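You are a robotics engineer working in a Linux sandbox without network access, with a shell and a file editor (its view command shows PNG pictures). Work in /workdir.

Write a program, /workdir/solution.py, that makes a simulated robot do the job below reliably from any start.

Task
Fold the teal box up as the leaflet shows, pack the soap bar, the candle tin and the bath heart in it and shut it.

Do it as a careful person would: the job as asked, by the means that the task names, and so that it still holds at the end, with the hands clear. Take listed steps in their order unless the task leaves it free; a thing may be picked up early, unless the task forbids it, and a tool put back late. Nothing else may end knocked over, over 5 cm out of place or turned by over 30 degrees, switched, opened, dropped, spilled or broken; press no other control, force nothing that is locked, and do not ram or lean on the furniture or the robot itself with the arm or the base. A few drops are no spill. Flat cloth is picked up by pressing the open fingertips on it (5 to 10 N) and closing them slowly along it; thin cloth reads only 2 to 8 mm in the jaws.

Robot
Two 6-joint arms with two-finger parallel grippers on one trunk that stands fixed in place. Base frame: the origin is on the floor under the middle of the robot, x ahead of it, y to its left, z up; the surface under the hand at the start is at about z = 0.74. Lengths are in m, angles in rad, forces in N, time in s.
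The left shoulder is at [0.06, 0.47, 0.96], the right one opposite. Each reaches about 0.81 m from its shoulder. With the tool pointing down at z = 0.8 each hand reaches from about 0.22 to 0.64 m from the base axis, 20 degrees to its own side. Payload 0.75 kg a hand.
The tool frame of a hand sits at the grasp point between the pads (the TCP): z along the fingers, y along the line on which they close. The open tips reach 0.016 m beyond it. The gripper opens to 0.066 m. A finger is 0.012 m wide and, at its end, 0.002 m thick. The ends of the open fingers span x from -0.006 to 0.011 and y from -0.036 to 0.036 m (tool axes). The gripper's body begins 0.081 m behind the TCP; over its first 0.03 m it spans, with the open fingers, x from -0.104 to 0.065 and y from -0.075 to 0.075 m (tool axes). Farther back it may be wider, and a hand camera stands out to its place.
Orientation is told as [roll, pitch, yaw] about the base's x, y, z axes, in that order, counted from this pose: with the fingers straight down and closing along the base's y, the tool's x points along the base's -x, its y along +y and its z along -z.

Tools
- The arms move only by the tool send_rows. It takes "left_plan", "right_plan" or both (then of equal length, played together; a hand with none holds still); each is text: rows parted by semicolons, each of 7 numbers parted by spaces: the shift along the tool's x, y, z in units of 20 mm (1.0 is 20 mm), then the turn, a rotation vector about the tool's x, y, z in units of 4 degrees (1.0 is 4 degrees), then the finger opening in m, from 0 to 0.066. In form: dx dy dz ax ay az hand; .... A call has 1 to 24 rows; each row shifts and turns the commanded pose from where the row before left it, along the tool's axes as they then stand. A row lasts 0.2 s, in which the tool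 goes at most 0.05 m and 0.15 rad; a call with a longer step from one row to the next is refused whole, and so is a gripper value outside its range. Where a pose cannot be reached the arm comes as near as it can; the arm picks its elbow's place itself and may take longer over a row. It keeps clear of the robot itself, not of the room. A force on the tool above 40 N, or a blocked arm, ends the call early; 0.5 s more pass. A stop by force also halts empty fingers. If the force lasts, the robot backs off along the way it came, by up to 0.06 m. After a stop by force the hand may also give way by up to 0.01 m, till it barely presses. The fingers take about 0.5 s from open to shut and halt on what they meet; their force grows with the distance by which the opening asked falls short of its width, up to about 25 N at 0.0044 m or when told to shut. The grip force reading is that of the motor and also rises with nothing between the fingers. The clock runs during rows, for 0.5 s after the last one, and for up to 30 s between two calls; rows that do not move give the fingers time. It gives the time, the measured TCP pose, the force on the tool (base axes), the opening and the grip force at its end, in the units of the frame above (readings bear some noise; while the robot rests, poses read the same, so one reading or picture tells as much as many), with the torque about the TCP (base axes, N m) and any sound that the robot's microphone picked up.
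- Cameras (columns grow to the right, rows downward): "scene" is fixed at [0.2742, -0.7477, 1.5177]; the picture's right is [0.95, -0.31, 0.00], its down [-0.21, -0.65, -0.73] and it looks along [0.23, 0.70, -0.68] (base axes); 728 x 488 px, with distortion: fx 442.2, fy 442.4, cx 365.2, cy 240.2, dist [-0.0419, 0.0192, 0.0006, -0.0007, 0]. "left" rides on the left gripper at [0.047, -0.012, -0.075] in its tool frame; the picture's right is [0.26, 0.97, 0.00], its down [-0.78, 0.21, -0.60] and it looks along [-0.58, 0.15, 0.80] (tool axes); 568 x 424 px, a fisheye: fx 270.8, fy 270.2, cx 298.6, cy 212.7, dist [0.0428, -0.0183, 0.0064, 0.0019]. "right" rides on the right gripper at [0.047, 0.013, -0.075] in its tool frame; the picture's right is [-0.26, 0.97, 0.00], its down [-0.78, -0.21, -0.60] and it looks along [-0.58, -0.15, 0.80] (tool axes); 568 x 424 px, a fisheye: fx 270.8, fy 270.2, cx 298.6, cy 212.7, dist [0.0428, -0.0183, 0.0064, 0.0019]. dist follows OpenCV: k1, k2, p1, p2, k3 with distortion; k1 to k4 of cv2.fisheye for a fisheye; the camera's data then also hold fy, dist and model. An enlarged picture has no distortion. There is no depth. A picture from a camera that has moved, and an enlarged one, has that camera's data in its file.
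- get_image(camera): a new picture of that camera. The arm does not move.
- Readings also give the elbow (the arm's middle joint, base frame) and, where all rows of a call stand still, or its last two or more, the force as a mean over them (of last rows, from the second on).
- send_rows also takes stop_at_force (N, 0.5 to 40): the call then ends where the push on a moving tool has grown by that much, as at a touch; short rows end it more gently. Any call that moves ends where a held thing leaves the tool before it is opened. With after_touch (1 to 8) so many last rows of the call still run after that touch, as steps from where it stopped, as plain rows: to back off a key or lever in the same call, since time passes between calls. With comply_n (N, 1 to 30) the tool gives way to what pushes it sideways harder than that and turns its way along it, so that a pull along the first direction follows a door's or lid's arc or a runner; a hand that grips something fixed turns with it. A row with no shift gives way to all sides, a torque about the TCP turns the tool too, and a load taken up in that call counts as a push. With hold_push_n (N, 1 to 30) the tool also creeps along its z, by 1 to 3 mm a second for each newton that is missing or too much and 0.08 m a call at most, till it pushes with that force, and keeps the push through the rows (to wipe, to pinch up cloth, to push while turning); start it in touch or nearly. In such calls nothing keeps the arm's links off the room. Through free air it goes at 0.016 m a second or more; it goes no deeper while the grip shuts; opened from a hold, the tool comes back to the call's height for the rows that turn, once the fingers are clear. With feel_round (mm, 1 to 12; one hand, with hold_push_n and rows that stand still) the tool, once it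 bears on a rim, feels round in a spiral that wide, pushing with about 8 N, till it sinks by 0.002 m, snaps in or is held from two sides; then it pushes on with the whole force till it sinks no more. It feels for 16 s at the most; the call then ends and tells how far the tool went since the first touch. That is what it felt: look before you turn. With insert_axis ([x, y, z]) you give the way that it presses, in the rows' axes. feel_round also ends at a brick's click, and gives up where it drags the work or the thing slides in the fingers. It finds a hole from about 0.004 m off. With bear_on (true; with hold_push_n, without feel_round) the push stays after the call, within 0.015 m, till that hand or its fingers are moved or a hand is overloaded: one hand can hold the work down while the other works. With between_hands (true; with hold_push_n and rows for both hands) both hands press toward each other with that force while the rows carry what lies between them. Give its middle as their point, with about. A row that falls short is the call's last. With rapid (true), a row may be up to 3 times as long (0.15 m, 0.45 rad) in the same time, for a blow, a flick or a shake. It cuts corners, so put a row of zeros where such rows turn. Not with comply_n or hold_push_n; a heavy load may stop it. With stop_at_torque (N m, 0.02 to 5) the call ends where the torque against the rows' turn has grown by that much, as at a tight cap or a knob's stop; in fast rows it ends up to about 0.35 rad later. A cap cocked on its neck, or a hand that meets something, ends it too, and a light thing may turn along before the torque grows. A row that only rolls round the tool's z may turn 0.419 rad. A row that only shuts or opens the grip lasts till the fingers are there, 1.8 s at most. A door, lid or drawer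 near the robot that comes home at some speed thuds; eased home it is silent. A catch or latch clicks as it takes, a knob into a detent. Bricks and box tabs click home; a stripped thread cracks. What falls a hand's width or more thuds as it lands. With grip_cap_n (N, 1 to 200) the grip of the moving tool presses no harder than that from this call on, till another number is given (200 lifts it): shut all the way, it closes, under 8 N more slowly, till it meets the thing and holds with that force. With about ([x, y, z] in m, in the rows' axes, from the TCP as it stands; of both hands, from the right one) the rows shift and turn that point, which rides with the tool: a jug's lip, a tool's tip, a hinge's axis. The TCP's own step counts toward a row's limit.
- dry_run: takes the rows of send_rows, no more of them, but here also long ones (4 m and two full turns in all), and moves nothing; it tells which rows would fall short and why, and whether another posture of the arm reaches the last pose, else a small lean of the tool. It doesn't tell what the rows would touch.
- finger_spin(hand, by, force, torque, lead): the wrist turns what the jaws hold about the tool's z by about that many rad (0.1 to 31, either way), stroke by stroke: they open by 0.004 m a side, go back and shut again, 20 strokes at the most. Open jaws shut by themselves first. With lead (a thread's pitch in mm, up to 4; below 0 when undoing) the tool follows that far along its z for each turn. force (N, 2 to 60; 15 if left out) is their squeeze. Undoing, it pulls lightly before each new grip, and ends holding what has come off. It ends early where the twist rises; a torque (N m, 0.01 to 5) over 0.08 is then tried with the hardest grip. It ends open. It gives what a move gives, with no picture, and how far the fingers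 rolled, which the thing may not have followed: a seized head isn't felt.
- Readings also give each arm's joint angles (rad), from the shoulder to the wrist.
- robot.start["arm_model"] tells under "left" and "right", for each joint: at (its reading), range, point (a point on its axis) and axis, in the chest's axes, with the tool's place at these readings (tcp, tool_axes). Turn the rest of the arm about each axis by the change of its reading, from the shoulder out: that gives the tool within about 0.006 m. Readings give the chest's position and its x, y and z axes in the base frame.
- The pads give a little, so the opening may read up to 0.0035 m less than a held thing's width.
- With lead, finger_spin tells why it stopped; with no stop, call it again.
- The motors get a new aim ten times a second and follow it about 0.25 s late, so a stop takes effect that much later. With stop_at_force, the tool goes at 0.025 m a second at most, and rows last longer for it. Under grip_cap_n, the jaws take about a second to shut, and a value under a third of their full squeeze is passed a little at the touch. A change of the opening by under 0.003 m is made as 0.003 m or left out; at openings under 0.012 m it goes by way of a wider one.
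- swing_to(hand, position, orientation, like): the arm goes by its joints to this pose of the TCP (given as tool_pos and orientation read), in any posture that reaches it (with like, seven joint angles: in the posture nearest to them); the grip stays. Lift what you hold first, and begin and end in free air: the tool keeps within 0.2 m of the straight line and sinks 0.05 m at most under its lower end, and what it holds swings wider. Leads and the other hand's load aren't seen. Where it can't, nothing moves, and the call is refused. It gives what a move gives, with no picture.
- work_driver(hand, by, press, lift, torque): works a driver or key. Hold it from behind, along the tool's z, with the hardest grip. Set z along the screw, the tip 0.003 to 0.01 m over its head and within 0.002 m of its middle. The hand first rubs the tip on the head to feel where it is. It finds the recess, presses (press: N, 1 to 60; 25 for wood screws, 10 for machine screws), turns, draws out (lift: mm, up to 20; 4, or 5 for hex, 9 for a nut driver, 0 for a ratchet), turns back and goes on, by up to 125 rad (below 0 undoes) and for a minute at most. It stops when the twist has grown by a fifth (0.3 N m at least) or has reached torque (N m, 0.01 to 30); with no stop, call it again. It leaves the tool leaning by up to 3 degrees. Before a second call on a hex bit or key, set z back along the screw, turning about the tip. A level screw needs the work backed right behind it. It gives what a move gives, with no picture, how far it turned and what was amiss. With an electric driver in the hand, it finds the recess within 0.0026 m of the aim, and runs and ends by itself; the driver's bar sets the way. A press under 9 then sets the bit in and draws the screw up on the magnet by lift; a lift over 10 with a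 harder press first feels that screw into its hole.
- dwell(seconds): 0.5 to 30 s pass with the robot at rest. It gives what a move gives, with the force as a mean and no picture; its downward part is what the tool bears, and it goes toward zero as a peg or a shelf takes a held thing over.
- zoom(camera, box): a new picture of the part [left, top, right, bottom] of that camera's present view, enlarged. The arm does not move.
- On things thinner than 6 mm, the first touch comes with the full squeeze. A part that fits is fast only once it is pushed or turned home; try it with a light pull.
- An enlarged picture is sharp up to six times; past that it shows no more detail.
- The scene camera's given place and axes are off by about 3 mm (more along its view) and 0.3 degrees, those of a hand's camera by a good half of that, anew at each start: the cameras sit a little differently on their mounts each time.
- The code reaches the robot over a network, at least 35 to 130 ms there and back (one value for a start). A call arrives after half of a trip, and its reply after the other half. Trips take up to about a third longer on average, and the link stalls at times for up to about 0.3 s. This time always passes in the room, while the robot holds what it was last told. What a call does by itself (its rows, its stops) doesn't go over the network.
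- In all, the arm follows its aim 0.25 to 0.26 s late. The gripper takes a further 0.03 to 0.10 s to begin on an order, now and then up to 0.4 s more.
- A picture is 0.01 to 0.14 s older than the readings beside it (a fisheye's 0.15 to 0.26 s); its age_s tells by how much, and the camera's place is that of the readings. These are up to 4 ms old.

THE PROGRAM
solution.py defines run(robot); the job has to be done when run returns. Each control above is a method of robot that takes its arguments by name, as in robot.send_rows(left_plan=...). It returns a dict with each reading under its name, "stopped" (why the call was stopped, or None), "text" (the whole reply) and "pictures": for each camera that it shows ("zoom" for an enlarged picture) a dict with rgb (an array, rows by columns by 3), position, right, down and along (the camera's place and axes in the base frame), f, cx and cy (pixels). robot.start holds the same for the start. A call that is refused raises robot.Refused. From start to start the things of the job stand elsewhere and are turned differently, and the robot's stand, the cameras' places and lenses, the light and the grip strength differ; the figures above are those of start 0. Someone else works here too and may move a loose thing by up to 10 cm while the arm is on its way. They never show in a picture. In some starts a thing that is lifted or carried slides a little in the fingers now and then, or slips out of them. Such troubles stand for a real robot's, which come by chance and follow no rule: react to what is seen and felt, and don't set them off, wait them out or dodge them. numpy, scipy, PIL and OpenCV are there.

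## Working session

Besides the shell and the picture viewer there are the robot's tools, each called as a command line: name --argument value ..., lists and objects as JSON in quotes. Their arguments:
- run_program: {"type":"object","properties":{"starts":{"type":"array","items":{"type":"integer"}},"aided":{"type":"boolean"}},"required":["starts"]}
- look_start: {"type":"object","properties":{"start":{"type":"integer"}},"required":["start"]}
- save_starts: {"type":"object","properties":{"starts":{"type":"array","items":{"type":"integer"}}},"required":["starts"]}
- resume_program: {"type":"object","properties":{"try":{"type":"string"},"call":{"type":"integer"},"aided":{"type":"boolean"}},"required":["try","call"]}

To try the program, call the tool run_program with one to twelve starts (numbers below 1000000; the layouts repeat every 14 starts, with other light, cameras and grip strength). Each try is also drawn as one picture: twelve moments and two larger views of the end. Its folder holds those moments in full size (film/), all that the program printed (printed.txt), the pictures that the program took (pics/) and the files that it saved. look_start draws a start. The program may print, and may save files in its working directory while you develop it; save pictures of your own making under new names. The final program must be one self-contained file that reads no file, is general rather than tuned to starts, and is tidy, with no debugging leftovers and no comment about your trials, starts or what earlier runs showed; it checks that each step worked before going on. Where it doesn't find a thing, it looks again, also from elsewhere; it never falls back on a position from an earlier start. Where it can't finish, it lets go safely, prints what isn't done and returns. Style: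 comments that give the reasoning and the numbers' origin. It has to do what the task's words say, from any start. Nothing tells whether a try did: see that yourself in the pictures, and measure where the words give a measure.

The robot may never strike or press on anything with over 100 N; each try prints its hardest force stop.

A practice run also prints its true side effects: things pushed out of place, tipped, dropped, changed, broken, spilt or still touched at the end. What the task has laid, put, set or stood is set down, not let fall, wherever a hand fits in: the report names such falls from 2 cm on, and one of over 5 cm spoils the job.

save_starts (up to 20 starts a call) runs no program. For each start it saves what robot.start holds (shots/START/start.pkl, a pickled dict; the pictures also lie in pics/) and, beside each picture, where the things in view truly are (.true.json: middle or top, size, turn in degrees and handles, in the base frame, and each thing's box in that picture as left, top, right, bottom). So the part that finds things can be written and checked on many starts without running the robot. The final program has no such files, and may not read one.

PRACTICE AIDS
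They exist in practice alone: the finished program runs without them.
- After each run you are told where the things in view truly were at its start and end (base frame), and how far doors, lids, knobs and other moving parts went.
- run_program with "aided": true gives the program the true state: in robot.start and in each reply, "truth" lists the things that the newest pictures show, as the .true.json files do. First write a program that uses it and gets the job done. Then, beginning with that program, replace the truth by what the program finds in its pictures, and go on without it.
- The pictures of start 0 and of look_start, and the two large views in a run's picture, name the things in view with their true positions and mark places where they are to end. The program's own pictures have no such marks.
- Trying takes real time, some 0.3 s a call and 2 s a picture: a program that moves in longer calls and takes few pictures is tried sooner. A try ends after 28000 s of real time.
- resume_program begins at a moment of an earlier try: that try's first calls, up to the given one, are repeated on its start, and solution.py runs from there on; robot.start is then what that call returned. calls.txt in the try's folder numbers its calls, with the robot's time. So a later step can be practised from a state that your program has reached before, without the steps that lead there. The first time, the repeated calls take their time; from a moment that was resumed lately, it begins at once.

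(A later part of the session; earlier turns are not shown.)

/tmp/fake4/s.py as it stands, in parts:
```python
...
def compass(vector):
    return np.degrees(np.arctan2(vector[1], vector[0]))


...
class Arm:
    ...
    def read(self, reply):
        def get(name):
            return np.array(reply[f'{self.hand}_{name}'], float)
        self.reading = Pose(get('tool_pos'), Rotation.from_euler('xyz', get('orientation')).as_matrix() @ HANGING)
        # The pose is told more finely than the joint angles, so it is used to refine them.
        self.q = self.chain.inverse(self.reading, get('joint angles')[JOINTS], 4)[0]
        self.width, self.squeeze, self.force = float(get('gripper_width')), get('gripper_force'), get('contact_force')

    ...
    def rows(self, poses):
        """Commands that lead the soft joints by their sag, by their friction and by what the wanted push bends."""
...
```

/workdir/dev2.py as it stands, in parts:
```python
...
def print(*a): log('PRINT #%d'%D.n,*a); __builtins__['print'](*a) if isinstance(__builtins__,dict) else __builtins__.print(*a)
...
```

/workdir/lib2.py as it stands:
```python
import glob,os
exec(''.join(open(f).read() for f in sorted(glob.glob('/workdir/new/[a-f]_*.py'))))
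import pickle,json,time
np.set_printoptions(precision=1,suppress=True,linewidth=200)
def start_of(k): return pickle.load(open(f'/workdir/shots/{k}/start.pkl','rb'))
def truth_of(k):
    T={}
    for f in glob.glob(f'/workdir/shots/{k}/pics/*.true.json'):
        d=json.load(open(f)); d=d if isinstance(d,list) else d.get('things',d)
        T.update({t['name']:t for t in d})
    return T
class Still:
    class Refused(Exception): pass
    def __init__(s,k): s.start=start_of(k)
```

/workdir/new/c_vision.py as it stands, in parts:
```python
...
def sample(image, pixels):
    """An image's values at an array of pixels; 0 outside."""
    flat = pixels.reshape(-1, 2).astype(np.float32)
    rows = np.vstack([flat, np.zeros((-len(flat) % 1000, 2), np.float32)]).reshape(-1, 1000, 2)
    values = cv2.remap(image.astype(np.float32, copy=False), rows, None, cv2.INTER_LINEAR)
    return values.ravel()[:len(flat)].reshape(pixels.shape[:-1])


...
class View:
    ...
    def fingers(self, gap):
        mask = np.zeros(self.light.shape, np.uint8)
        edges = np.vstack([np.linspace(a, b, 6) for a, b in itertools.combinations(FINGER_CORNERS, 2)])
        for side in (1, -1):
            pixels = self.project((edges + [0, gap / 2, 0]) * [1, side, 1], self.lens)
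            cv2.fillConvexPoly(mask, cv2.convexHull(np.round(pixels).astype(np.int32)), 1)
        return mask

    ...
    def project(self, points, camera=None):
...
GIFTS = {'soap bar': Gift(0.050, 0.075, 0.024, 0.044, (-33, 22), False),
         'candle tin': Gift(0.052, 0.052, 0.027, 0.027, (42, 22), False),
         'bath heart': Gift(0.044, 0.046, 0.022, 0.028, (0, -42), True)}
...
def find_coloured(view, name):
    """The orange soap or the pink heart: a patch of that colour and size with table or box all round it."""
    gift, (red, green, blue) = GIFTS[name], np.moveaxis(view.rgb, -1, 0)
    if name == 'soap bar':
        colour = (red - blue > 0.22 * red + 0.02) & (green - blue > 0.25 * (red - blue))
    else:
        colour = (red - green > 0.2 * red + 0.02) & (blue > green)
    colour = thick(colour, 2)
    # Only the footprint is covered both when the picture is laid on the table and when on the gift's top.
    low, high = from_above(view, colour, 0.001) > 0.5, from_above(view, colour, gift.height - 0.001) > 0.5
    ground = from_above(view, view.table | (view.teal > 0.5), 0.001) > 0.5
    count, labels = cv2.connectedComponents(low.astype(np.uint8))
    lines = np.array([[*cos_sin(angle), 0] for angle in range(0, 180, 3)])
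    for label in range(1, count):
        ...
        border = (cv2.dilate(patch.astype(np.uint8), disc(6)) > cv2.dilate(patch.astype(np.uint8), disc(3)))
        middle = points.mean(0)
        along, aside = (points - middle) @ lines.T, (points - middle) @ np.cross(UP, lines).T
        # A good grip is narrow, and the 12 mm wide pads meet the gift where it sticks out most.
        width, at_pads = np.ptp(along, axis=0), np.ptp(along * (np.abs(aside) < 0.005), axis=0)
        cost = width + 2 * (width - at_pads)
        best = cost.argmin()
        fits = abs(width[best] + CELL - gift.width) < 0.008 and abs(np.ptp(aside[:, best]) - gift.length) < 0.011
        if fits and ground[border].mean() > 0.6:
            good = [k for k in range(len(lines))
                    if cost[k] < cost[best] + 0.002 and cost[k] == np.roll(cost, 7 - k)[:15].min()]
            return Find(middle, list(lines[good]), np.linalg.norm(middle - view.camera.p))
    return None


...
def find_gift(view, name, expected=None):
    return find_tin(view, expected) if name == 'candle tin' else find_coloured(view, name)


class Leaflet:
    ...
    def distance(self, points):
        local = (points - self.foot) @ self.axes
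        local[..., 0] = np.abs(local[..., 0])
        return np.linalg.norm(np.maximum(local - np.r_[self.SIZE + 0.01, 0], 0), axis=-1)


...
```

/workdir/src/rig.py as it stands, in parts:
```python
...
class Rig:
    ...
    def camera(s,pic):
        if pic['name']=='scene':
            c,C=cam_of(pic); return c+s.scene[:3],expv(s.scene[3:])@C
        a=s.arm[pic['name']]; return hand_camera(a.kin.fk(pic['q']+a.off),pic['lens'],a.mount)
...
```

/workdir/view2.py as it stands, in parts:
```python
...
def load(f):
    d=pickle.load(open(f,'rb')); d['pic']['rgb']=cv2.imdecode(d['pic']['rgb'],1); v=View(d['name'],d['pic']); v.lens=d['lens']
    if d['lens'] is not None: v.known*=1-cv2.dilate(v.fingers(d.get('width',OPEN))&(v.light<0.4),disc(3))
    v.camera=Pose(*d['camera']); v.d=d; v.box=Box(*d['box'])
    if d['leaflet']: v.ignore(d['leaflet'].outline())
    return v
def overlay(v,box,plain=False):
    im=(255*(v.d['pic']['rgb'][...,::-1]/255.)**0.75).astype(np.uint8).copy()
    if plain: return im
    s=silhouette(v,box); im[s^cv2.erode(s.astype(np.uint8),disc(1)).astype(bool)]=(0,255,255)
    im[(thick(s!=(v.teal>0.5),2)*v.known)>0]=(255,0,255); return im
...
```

View /workdir/pics/s.png

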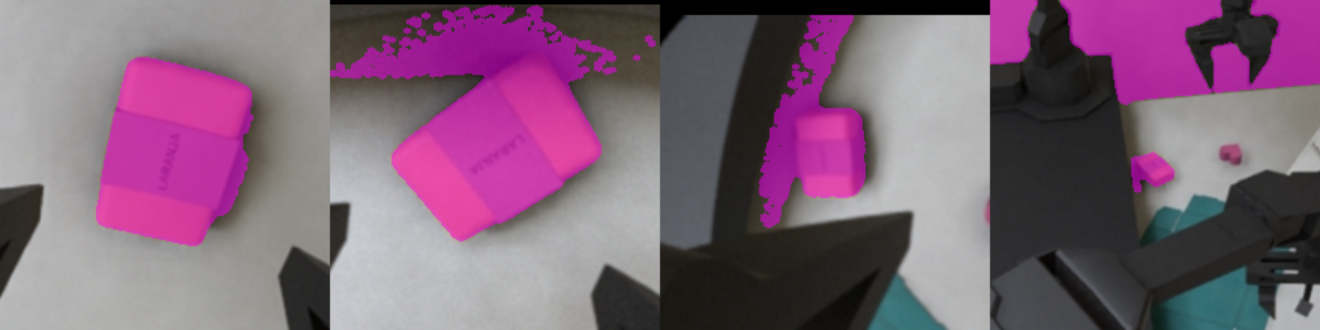

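```bash
cd /workdir && cat > t_soap2.py <<'EOF'
from view2 import *
import random
random.seed(1)
for run in sorted(glob.glob('runs/05[23]_*')):
    fs=sorted(glob.glob(run+'/v*.pkl')); rows=[]
    for f in fs[::3]:
        d=pickle.load(open(f,'rb')); t=[t for t in d['truth'] or [] if t['name']=='soap bar']
        if not t: continue
        c=np.array(t[0]['centre']); 
        if np.linalg.norm(c-d['camera'][0])>0.4 or c[2]>0.76: continue
        v=load(f); a=np.radians(t[0].get('turn',t[0].get('yaw',0)) if not isinstance(t[0].get('turn'),list) else t[0]['turn'][2])
        px=v.project(c+[0,0,0.012]).astype(int)
        if not(60<px[0]<500 and 40<px[1]<380): continue
        r=int(0.03*270/np.linalg.norm(c-d['camera'][0])); w=v.rgb[max(px[1]-r,0):px[1]+r,max(px[0]-r,0):px[0]+r].reshape(-1,3)
        s=(w[:,0]-w[:,2])/(w[:,0]+0.05); o=w[s>np.percentile(s,85)]
        if np.median(o[:,0])>0.4 and np.percentile(s,85)>0.4: rows.append(np.r_[np.median(o,0),v.rgb[px[1]-2:px[1]+3,px[0]-2:px[0]+3].reshape(-1,3).mean(0)])
    if rows: print(run,len(rows),np.round(100*np.median(rows,0)),np.round(100*np.min(rows,0)))
v=load('runs/053_start6/v0401_l.pkl'); print([np.round(100*v.rgb[y,x]) for x,y in ((300,30),(290,22),(250,40),(340,25))])
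v=load('runs/053_start5/v0200_l.pkl'); print([np.round(100*v.rgb[y,x]) for x,y in ((132,90),(135,60),(128,100),(160,75),(160,92),(545,250))])
EOF
python3 t_soap2.py
```

```text
runs/052_start3 10 [110.  76.  35.  75.  57.  44.] [75. 50. 23. 24. 21. 17.]
runs/052_start4 6 [104.  73.  38.  80.  62.  44.] [102.  71.  35.  77.  59.  42.]
runs/052_start8 4 [108.  76.  36.  77.  59.  42.] [104.  72.  35.  64.  49.  36.]
runs/053_start1 6 [102.  69.  32.  67.  50.  34.] [98. 67. 31. 62. 47. 33.]
runs/053_start11 2 [88. 63. 34. 68. 53. 38.] [73. 55. 33. 52. 41. 31.]
runs/053_start2 7 [104.  73.  37.  72.  55.  40.] [102.  70.  33.  63.  49.  35.]
runs/053_start5 4 [99. 71. 42. 78. 61. 44.] [95. 68. 39. 77. 60. 44.]
runs/053_start7 1 [102.  70.  34.  73.  55.  38.] [102.  70.  34.  73.  55.  38.]
runs/053_start9 12 [104.  73.  38.  75.  58.  41.] [92. 65. 32. 20. 18. 16.]
[array([23., 18., 12.], dtype=float32), array([25., 21., 15.], dtype=float32), array([36., 31., 24.], dtype=float32), array([30., 26., 20.], dtype=float32)]
[array([30., 26., 20.], dtype=float32), array([30., 26., 21.], dtype=float32), array([35., 30., 24.], dtype=float32), array([103.,  74.,  45.], dtype=float32), array([81., 63., 46.], dtype=float32), array([70., 63., 46.], dtype=float32)]
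```

```bash
cd /workdir && python3 - <<'EOF'
s=open('new/c_vision.py').read()
s=s.replace('''    if name == 'soap bar':
        colour = (red - blue > 0.22 * red + 0.02) & (green - blue > 0.25 * (red - blue))
''','''    if name == 'soap bar':     # with its brown band, but without the brownish shadows
        colour = (red - blue > 0.17 * red + 0.11) & (red - green > 0.12 * red + 0.02) & (green - blue > 0.25 * (red - blue))
''')
s=s.replace("if fits and ground[border].mean() > 0.6:","if fits and ground[border].mean() > 0.45:")
open('new/c_vision.py','w').write(s)
EOF
cat > t_find.py <<'EOF'
from view2 import *
import collections
names=[a for a in GIFTS if a.split()[0] in sys.argv]; step=int(sys.argv[2])
S=collections.defaultdict(list)
for run in sorted(glob.glob('runs/%s*'%sys.argv[1])):
    for f in sorted(glob.glob(run+'/v*.pkl'))[::step]:
        v=load(f); T={t['name']:np.array(t['centre']) for t in v.d['truth'] or []}
        for n in names:
            x=find_gift(v,n); t=T.get(n)
            if x is not None:
                e=np.linalg.norm((x.point-t)[:2]) if t is not None else 9
                S[n,'found'].append(e)
                if e>0.02: print('FALSE',f,n,x.point[:2]*1000,None if t is None else t*1000)
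            elif t is not None and t[2]<0.762 and v.name!='scene':
                px=v.project(np.array([t+[dx,dy,0] for dx in (-.04,.04) for dy in (-.04,.04)])); r=np.linalg.norm(t-v.camera.p)
                fm=v.fingers(v.d['width'])
                if r<0.36 and r<1.7*(v.camera.p[2]-0.765) and (px>5).all() and (px<[563,419]).all() and sample(fm,np.vstack([px,px.mean(0)])).max()==0 and v.box.distance(t)>0.03:
                    S[n,'missed'].append(r); print('miss',f,n,'%.2f'%r)
for k,x in S.items(): print(k,len(x),np.percentile(x,[50,90,100])*1000)
EOF
time python3 t_find.py "05[23]_" 2 soap bath 2>&1 | tail -40
```

```text
Traceback (most recent call last):
  File "/workdir/t_find.py", line 7, in <module>
    v=load(f); T={t['name']:np.array(t['centre']) for t in v.d['truth'] or []}
                                     ~^^^^^^^^^^
KeyError: 'centre'
real	0m0.490s
user	0m0.630s
sys	0m0.066s
```

```bash
cd /workdir && sed -i "s/for t in v.d\['truth'\] or \[\]}/for t in v.d['truth'] or [] if 'centre' in t}/" t_find.py && time python3 t_find.py "05[23]_" 2 soap bath 2>&1 | tail -40
```

```text
FALSE runs/053_start11/v0095_l.pkl bath heart [537.2 372.5] [561. 374. 751.]
('bath heart', 'found') 194 [ 6.4 10.5 23.9]
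('soap bar', 'found') 140 [ 5.   8.3 14.2]
real	1m56.683s
user	1m39.094s
sys	0m21.127s
```

```bash
cd /workdir && python3 - <<'EOF'
from view2 import *
for f in ['runs/053_start1/v0378_l.pkl','runs/053_start6/v0401_l.pkl','runs/053_start5/v0200_l.pkl','runs/053_start5/v0198_s.pkl']:
    v=load(f); t=[t for t in v.d['truth'] if t['name']=='soap bar'][0]; x=find_gift(v,'soap bar')
    print(f,x and ((x.point-t['centre'])[:2]*1000,[round(compass(l)) for l in x.lines]),t.get('turn'))
EOF
grep -h "box is not where\|wrongness 0.0[2-9]\|wrongness 0.[1-9]\|missed" runs/053_start*/log.txt | head -20; grep -l "box is not where" runs/053_start*/log.txt
```

```text
runs/053_start1/v0378_l.pkl (array([-1.6,  2.7]), [36]) None
runs/053_start6/v0401_l.pkl (array([-5. ,  0.2]), [36]) None
runs/053_start5/v0200_l.pkl None None
runs/053_start5/v0198_s.pkl (array([-3.1,  4.2]), [27]) None
   #99 wrongness 0.041 approach:1188
PRINT #99 Backing off: the box is not where it was.
   #419 wrongness 0.059 set_down:1705
PRINT #425 Backing off: the box is not where it was.
   #439 wrongness 0.032 carry:1666
PRINT #439 Backing off: the box is not where it was.
   #491 wrongness 0.089 approach:1188
PRINT #491 Backing off: the box is not where it was.
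   #498 wrongness 0.124 approach:1188
PRINT #498 Backing off: the box is not where it was.
   #519 wrongness 0.060 approach:1188
PRINT #519 Backing off: the box is not where it was.
   #526 wrongness 0.068 approach:1188
PRINT #526 Backing off: the box is not where it was.
PRINT #573 Backing off: the jaws missed the candle tin.
   #613 wrongness 0.152 set_down:1705
PRINT #619 Backing off: the box is not where it was.
   #639 wrongness 0.075 set_down:1705
PRINT #645 Backing off: the box is not where it was.
   #680 wrongness 0.308 approach:1188
runs/053_start11/log.txt
runs/053_start2/log.txt
runs/053_start9/log.txt
```

```bash
cd /workdir && python3 - <<'EOF'
from view2 import *
fs=['runs/053_start11/v0099*','runs/053_start2/v0419*','runs/053_start2/v0439*','runs/053_start2/v0491*','runs/053_start2/v0519*','runs/053_start5/v0200*']
ims=[]
for f in fs:
    v=load(glob.glob(f)[0]); ims.append(cv2.resize(overlay(v,v.box),(480,358),interpolation=cv2.INTER_AREA))
cv2.imwrite('pics/s.png',np.vstack([np.hstack(ims[:3]),np.hstack(ims[3:])]))
EOF
./S 053_start2 380 | cut -c1-330
```

```text
--- 053_start2
#383 raise back wall back ¦ (369,48,177.5) e(0,3,0.0) back 13 lid 0/3
#397 raise back wall back ¦ (370,53,177.2) e(4,3,-0.3) back 35 lid 10/7 bath(579,283)e15 candle(530,-502)e3 soap(404,347)e4
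#409 pack soap bar ¦ #419 wrongness 0.059 set_down:1705 ¦ #425 the box is not where it was. ¦ (367,46,177.5) e(1,-3,0.0) flap 76/66 bath(573,277)e8 candle(531,-501)e4
#430 pack soap bar find_gifts ¦ (367,46,177.3) e(0,-3,-0.1) flap 81/66 bath(573,274)e7 candle(531,-501)e4 soap(404,349)e5
#437 pack soap bar ¦ #439 wrongness 0.032 carry:1666 ¦ #439 the box is not where it was. ¦ (368,47,177.4) e(1,-2,-0.0) flap 68/66
#444 pack soap bar ¦ (370,52,177.9) e(3,3,0.4) bath(572,285)e12 candle(530,-501)e3 soap(405,21)e6
#462 pack candle tin ¦ (368,49,177.3) w0.025 e(1,1,-0.2) beR 131/91 bath(574,279)e9 soap(403,18)e5 candle(327,25)e2
#485 pack bath heart ¦ (367,50,177.4) e(-0,0,-0.0) beR 134/91 soap(402,18)e4 candle(326,26)e1 bath(368,84)e5
#503 shut lid shut ¦ (365,49,178.5) e(1,0,0.1) back 90/88 lid 91/92 flap 89/87 beR 134/89 ¦ #530 The box is folded, packed and shut. ¦ end #530 1003 s {('fold the sideL', 'preparing'): 6, 'fold the wingL': 3, 'pack the soap bar': 3} ¦ Traceback (most recent call last):
  File "<stdin>", line 5, in <module>
IndexError: list index out of range
```

View /workdir/pics/s.png

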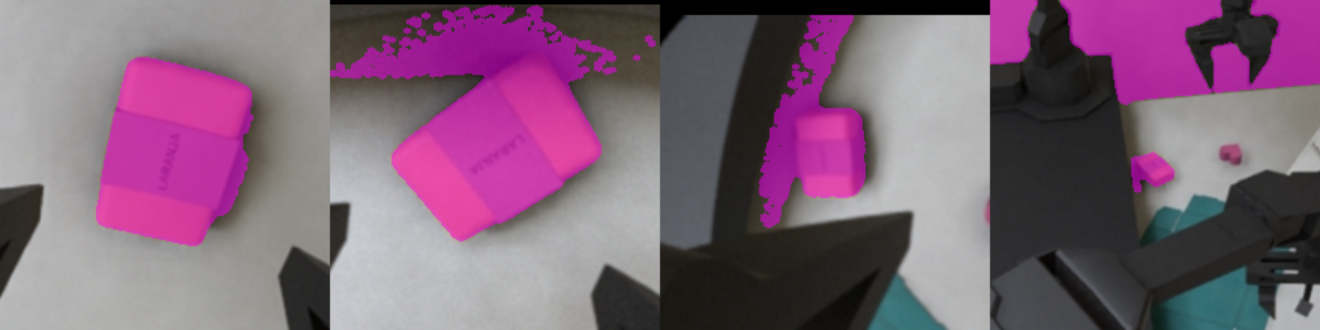

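```bash
cd /workdir && ls && wc -l new/*.py && cat build2.py && ls runs | tail -20
```

```text
L
M
MM
S
an1.py
an2.py
an3.py
an4.py
build.py
build2.py
cal.pkl
dev2.py
exp
fake.py
fake2.py
fakeall.sh
fing.py
flatfit.py
hinges.py
lay.py
lay2.py
lib.py
lib2.py
new
ortho.py
pics
runs
sheet.py
shots
solution.py
src
start0
t1.py
t2.py
t3.py
t4.py
t5.py
t6.py
t7.py
t8.py
t9.py
t_find.py
t_soap.py
t_soap2.py
tr.py
tt.py
view2.py
vv.py
x_pry.py
   249 new/a_geometry.py
   198 new/b_motion.py
   498 new/c_vision.py
   202 new/d_planning.py
   583 new/e_hands.py
   343 new/f_job.py
  2073 total
"""build2.py [final] [cp=FILE] [stop=STEP] [extra=FILE]"""
import sys,base64,glob
a=dict(x.split('=') if '=' in x else (x,1) for x in sys.argv[1:])
s='\n\n'.join(open(f).read().strip('\n')+'\n' for f in sorted(glob.glob('/workdir/new/[a-f]_*.py')))
if 'final' not in a:
    s+=open('/workdir/dev2.py').read()+'STATE=%r\nSTOP=%r\n'%(base64.b64encode(open(a['cp'],'rb').read()) if 'cp' in a else None,a.get('stop'))
    if 'extra' in a: s+=open(a['extra']).read()
compile(s,'solution.py','exec'); open(a.get('out','/workdir/solution.py'),'w').write(s)
049_start4
050_start4
051_start4
052_start3
052_start4
052_start8
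053_start0
053_start1
053_start11
053_start2
053_start5
053_start6
053_start7
053_start9
054_start7
055_start0
056_start0
057_start0
058_start0
059_start0
```

```bash
cd /workdir && cat new/f_job.py
```

```text
# ---------------------------------------------------------------- the job

# Where the floor's middle should lie: the far side wall is in reach only with the blank drawn in, and the near one
# is clear of the robot's base plate only with it pushed out again.
DRAWN_IN, PUSHED_OUT = 0.35, 0.385
# Room for the blank and the fingers round it, and for a hand behind the lid: (half width, least v, greatest v) in mm.
WORK_AREA, BEHIND_LID = [(137, -147, 310), (88, -215, 358)], (80, 358, 480)
# Looks at the flat blank that set every joint differently: (x, y) from its middle, z, heading, lean, roll.
CALIBRATION = [(-0.04, 0.15, 0.90, 40, 10, 0), (-0.04, 0.15, 0.84, 80, 30, -50), (0, 0.13, 0.83, 30, 30, 50),
               (-0.06, 0.16, 0.84, 60, 5, -70), (-0.02, 0.14, 0.82, 70, 20, 70), (-0.03, 0.14, 0.86, 50, 25, 0)]
# Further views of each hand's half of the table: x, y, z, heading, lean.
SURVEY = [(0.36, 0.42, 1.0, 70, 5), (0.33, 0.30, 1.04, 0, 0), (0.45, 0.25, 1.04, 40, 0), (0.33, 0.14, 1.06, 20, 0),
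          (0.36, 0.45, 1.04, -20, 0)]
LOCKED = {'front': 90, 'top': 87, 'inner': 93, 'sideL': 91, 'sideR': 91, 'front earL': 90, 'front earR': 90}


class Step(NamedTuple):
    name: str
    station: float
    slack: float      # how far from there the box may lie
    done: object
    action: object
    will_do: object = None     # a lesser result that is accepted when trying again does not help


class Job(Hands):
    def __init__(self, rig):
        super().__init__(rig)
        self.worked = set()       # creases that may no longer be flat
        self.locked = False
        self.packed = {}          # name: (u, v) in the box
        self.finished = []
        self.count = Counter()
        self.stations = {}

    # ------------------------------------------------------------ looking

    def calibrate(self, views):
        """Find the blank, and from views of it the true angles of the joints and the true places of the cameras."""
        sightings, box = [], None

        def take_in(new):
            for view in new:
                view.posed(self.rig)
                sighting = box and (sight_blank(view, box) or sight_blank(view, search_box([view], box, 0.06, 8)))
                if not sighting:
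                    # The blank lies across in front of the robot, its lid to the left or to the right.
                    both = [sight_blank(view, search_box([view], Box([0.38, 0, yaw]), 0.24, 88)) for yaw in (0, np.pi)]
                    sighting = max((x for x in both if x and x.support > 100), key=lambda x: x.support, default=None)
                sightings.extend([sighting] if sighting else [])
            return adjust(self.rig, sightings)[0] if sightings else None

        self.box = (box := take_in(views)) or self.box
        self.park()
        views += [self.rig.picture(name) for name in ('scene', *HANDS)]
        self.box = (box := take_in(views[-3:])) or self.box
        middle = np.clip(self.box.at('floor', 0, 50)[:2], [0.36, -0.08], [0.43, 0.08])
        for x, y, z, heading, lean, roll in CALIBRATION:
            self.rig.move({hand: Pose(np.r_[middle + [x, s * y], z], pointing(-s * heading, lean, s * roll), OPEN)
                           for hand, s in SIGN.items()}, speed=0.15, rest=1)
            views += [self.rig.picture(hand) for hand in HANDS]
            box = take_in(views[-2:])
        if sightings:
            sightings = [x for x, misfit in zip(sightings, adjust(self.rig, sightings)[1]) if misfit < 3]
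        if min(sum(x.view.name == hand for x in sightings) for hand in HANDS) < 5:
            raise Trouble('the flat blank was not seen well enough')
        self.box = adjust(self.rig, sightings)[0]
        for view in views:
            view.posed(self.rig)
        self.leaflet = find_leaflet(views[:6], self.box) or find_leaflet(views, self.box)
        for view in views if self.leaflet else ():
            view.ignore(self.leaflet.outline())
        self.table = table_map(views)
        self.assign_hands()
        self.note_gifts(views[:6])

    def assign_hands(self):
        self.lid_hand = 'left' if self.box.axes('floor')[1, 1] > 0 else 'right'
        self.front_hand, self.near = other(self.lid_hand), -SIGN[self.lid_hand]
        self.stations = {x: self.choose_station(x) for x in (DRAWN_IN, PUSHED_OUT)}

    def park(self):
        """Both hands up from their work and home."""
        low = {hand: arm.goal().above(TABLE + 0.106 - arm.goal().p[2]) for hand, arm in self.arms.items()
               if arm.goal().p[2] < TABLE + 0.1}
        if low:
            self.rig.move(low, speed=0.15, learn=False)
        self.travel({hand: self.home(hand) for hand in HANDS})

    def track(self, views, before):
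        """The box that fits the views best: as the last operation should have left it, or else as it was."""
        names = [name for name in PANELS if name in self.expected]
        doubts = {name: 40 if name in names else 6 for name in PANELS
                  if name in self.worked and not (self.locked and name in LOCKED)}

        def fit(box):
            box = fit_box(views, box, {})
            return fit_box(views, scan_creases(views, box, names * 2), doubts)

        def badness(box):
            return wrongness(views, box)

        box = fit(self.box)
        if badness(box) > 0.01:
            starts = [self.box, before]
            box = min([box, fit(before)] + [fit(search_box(views, x, 0.14, 40)) for x in starts], key=badness)
        if badness(box) > 0.01:
            names = list(doubts)
            box = min(box, fit(box), key=badness)
        return box, badness(box)

    def look(self):
        """Bring the belief about the box and the gifts up to date."""
        before = self.box
        self.worked |= set(self.expected)
        self.box = self.box.folded(self.expected)
        self.park()
        views = [self.picture(hand) for hand in HANDS]
        box, wrong = self.track(views, before)
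        for place in SURVEY[1:4]:
            if wrong > 0.025:
                self.box = box
                views = self.survey(place) + [self.picture('scene')]
                box, wrong = self.track(views, before)
                self.park()
        if wrong > 0.05:
            raise Stuck('the box cannot be made out any more')
        self.expected = {}
        self.move_packed(box)
        self.note_gifts(views)

    def move_packed(self, box):
        self.box = box
        for name, spot in self.packed.items():
            self.gifts[name] = self.gifts[name]._replace(point=box.at('floor', *spot, 1.5))

    def survey(self, place):
        x, y, z, heading, lean = place
        self.travel({hand: Pose(np.array([x, s * y, z]), pointing(-s * heading, lean), OPEN) for hand, s in SIGN.items()})
        return [self.picture(hand) for hand in HANDS]

    def note_gifts(self, views):
        """Take over the nearest sight of each loose gift. Tells whether one has come near the box."""
        came = False
        for name in GIFTS.keys() - self.packed.keys():
            finds = [x for x in (find_gift(view, name) for view in views) if x and (x.range < 0.45 or name not in self.gifts)]
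            if finds:
                old, self.gifts[name] = self.gifts.get(name), min(finds, key=lambda x: x.range)
                moved = old is None or np.linalg.norm(old.point - self.gifts[name].point) > 0.02
                came |= moved and self.in_the_way(name, self.gifts[name].point, [self.box])
        return came

    def find_gifts(self):
        self.note_gifts([self.picture('scene')])
        for place in SURVEY:
            if len(self.gifts) < len(GIFTS):
                self.note_gifts(self.survey(place))

    # ------------------------------------------------------------ making room

    def choose_station(self, x):
        """The pose nearest to x, square to the robot, with the blank clear of the leaflet and its floor on the table."""
        square = self.box.pose[2] + wrap((0 if self.lid_hand == 'left' else np.pi) - self.box.pose[2])
        # When the box is pushed out, its far side wall is up, with the ears splayed outward.
        far = 'RL'[self.near > 0]
        shape = Box([0, 0, 0], {'side' + far: 90, 'front ear' + far: -40, 'back ear' + far: -40} if x > DRAWN_IN else {})

        def cost(change):
            box = shape.placed([x + change[0], change[1] - 0.015 * SIGN[self.lid_hand], square + np.radians(change[2])])
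            supported = self.on_table(np.array([box.at('floor', 60 * self.near, v) for v in (-60, 60)])).min()
            return (np.square(np.divide(change, (0.015, 0.03, 6))).sum() + 300 * max(0, 0.02 - supported)
                    + 500 * max(0, 0.024 - self.from_leaflet(box.corners()).min())), box.pose

        changes = itertools.product(np.arange(-0.05, 0.051, 0.005), (-0.02, 0, 0.02), range(-9, 10, 3))
        return min(map(cost, changes), key=lambda x: x[0])[1]

    def in_the_way(self, name, point, boxes, spare=0.):
        """Whether a gift lies where the blank or the hands need room, with the box at these places and at its last."""
        last = self.box.placed(self.stations[PUSHED_OUT])
        for box, (half, low, high) in [*itertools.product([*boxes, last], WORK_AREA), (last, BEHIND_LID)]:
            u, v = box.local(point)
            if np.hypot(max(0, abs(u) - half), max(0, low - v, v - high)) / 1000 < GIFTS[name].radius + 0.025 + spare:
                return True
        return False

    def clear_away(self, name, boxes):
        """Set a gift down at the nearest free spot that an upright hand reaches."""
        found = self.gifts[name]
        base = shoulder('left' if found.point[1] > 0 else 'right')
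        spots = sorted((spot for spot in GRID[::8, ::8].reshape(-1, 3) if 0.22 < np.linalg.norm((spot - base)[:2]) < 0.56),
                       key=lambda spot: np.linalg.norm(spot - found.point))
        for room in (0.04, 0.025, 0.015):
            for spot in spots:
                if self.is_free(name, spot, room) and not self.in_the_way(name, spot, boxes, room / 2):
                    return self.carry(name, spot)
        raise Stuck(f'there is no free spot for the {name}')

    def preparation(self, step):
        """What has to be done before a step can be, if anything."""
        if len(self.gifts) < len(GIFTS):
            return self.find_gifts,
        goal = self.stations[step.station]
        goal[2] = self.box.pose[2] + wrap(goal[2] - self.box.pose[2])
        slack = np.clip(self.from_leaflet(self.box.placed(goal).corners()).min() - 0.01, 0.014, step.slack)
        shift = (np.abs(goal - self.box.pose) > [slack, 1.5 * step.slack, 5 * step.slack]).any()
        if not step.name.startswith('pack'):
            boxes = [self.box.placed(pose) for pose in np.linspace(self.box.pose, goal, 4 if shift else 1)]
            boxes.append(self.box.placed(goal))
            for name in GIFTS:
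                if name not in self.packed and self.in_the_way(name, self.gifts[name].point, boxes):
                    return self.clear_away, name, boxes
        if shift:
            return (self.shift_tray if self.locked else self.slide), goal
        return None

    # ------------------------------------------------------------ the steps

    def fold_panel(self, name, pry_at, sweep_at, spots, peak, rest):
        if self.box[name] < 8:
            self.pry(self.lid_hand, name, pry_at)
        else:
            # A crease keeps about 0.6 of its fold, so one that has come out short is taken that much further.
            more = (rest - self.box[name]) / 0.6 if self.box[name] > rest - 30 else 0
            self.sweep(name, sweep_at, spots, min(peak + more, 150 if 'side' in name else 174), rest)

    def fold_front(self):
        if sum(self.box[name] for name in FRONT) < 7:
            self.pry(self.front_hand, 'top', [0], roll=44)
        else:
            self.roll_front()

    def front_locked(self, clicked):
        """Loose, the three creases spring back by far more than these bounds; but friction may hold them for a while."""
        if clicked and self.box['front'] > 80 and abs(self.box['top'] + self.box['inner'] - 180) < 30:
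            self.locked, self.box = True, self.box.folded(LOCKED)
        return self.locked

    def fold_back(self):
        # A finger fits under the lid once its end is 35 mm high.
        if self.box.at('lid', 0, 315)[2] < TABLE + 0.035:
            self.lift_lid()
        else:
            self.raise_back()

    def spot(self, name):
        u, v = GIFTS[name].spot
        return self.box.at('floor', u * self.near, v, 1.5)

    def pack(self, name):
        self.carry(name, self.spot(name), self.box.axes('floor')[:, 0 if GIFTS[name].across else 1])

    def is_packed(self, name, tolerance):
        if name in self.gifts and np.linalg.norm((self.gifts[name].point - self.spot(name))[:2]) < tolerance:
            self.packed[name] = self.box.local(self.gifts[name].point)
        return name in self.packed

    def steps(self):
        """The leaflet's steps. Wings and flap get their creases while the lid still lies on the table."""
        def crease(name, least, action, station=PUSHED_OUT, slack=0.03):
            return Step('fold the ' + name, station, slack, lambda: self.box[name] >= least, action,
                        lambda: self.box[name] >= least - 12)

        def panel(name, least, *how, **where):
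            return crease(name, least, lambda: self.fold_panel(name, *how), **where)

        near, far = ('R', 'L')[::self.near]
        inward = {'R': -1, 'L': 1}
        steps = [panel('side' + side, 85, pry_at, [20, 40], [('floor', 45 * inward[side], v) for v in (-20, -50)],
                       142, 93, station=station, slack=0.014)
                 for side, pry_at, station in ((far, [60, 40, 75], DRAWN_IN), (near, [20, 50, 75], PUSHED_OUT))]
        for name in (end + side for end in ('back ear', 'front ear') for side in (far, near)):
            steps.append(crease(name, 78, lambda name=name: self.fold_ear(name, 160 if self.box[name] > 55 else 149)))
        steps.append(Step('roll the front wall', PUSHED_OUT, 0.03, lambda: self.front_locked(self.rig.clicks), self.fold_front,
                          lambda: self.front_locked(True)))
        for side in (near, far):
            spots = [('lid', 40 * inward[side], 160), ('lid', 0, 160), ('back', 0, 120)]
            steps.append(panel('wing' + side, 86, [10, 30], [0], spots, 172, 94))
        steps.append(panel('flap', 58, [0, 30, -30], [0], [('lid', 0, 160), ('back', 0, 120)], 127, 69))
        steps.append(Step('raise the back wall', PUSHED_OUT, 0.035, lambda: self.box['back'] + self.box['lid'] > 28,
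                          self.fold_back, lambda: self.box['back'] + self.box['lid'] > 15))
        for name in GIFTS:
            steps.append(Step('pack the ' + name, PUSHED_OUT, 0.045, lambda name=name: self.is_packed(name, 0.009),
                              lambda name=name: self.pack(name), lambda name=name: self.is_packed(name, 0.02)))
        steps.append(Step('shut the lid', PUSHED_OUT, 0.045, lambda: self.box['lid'] > 84 and self.box['back'] > 80, self.shut))
        return steps

    def back_off(self):
        """Drop every push, let go of the card and draw the hands back along their fingers."""
        for arm in self.arms.values():
            arm.halt(arm.width)
        loose = {hand: arm.tool().opened(min(OPEN, arm.width + 0.01) if arm.width > 0.001 else 0)
                 for hand, arm in self.arms.items()}
        self.rig.move(loose, rest=2, learn=False, cap=FULL)
        low = {hand: pose.moved(-pose.R[:, 2] * 0.06 + UP * 0.02) for hand, pose in loose.items() if pose.p[2] < 0.98}
        if low:
            self.rig.move(low, learn=False)

    def attempt(self, action, *arguments):
        """Do one operation and look at what came of it."""
        for action, arguments in [(action, arguments)] + [(self.back_off, ())] * 3:
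            try:
                action(*arguments)
                self.alarms *= action == self.back_off
                return self.look()
            except Trouble as trouble:
                print(f'Backing off: {trouble}.')
        raise Stuck('the hands cannot get clear')

    def work(self):
        start = self.rig.robot.start['pictures']
        views = [View(name, start[name], self.arms.get(name)) for name in ('scene', *HANDS)]
        for _ in range(3):
            if self.lid_hand is None:
                self.attempt(self.calibrate, views)
                views = []
        if self.lid_hand is None:
            raise Stuck('the flat blank was not found')
        self.carry_on()

    def carry_on(self):
        for step in self.steps()[len(self.finished):]:
            while not (step.done() or self.count[step.name] >= 4 and step.will_do and step.will_do()):
                first = self.preparation(step)
                self.count[(step.name, 'preparing') if first else step.name] += 1
                if self.count[step.name] > 7 or self.count[step.name, 'preparing'] > 10:
                    raise Stuck(f'could not {step.name}')
                self.attempt(*(first or [step.action]))
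            self.finished.append(step.name)


def run(robot):
    job = Job(Rig(robot))
    try:
        job.work()
        print('The box is folded, packed and shut.')
    except Stuck as reason:
        print(f'Giving up: {reason}.')
        try:
            job.back_off()
            job.park()
        except Trouble as trouble:
            print(f'The hands stay where they are: {trouble}.')
        print('Not done:', ', '.join(step.name for step in job.steps()[len(job.finished):]))
```

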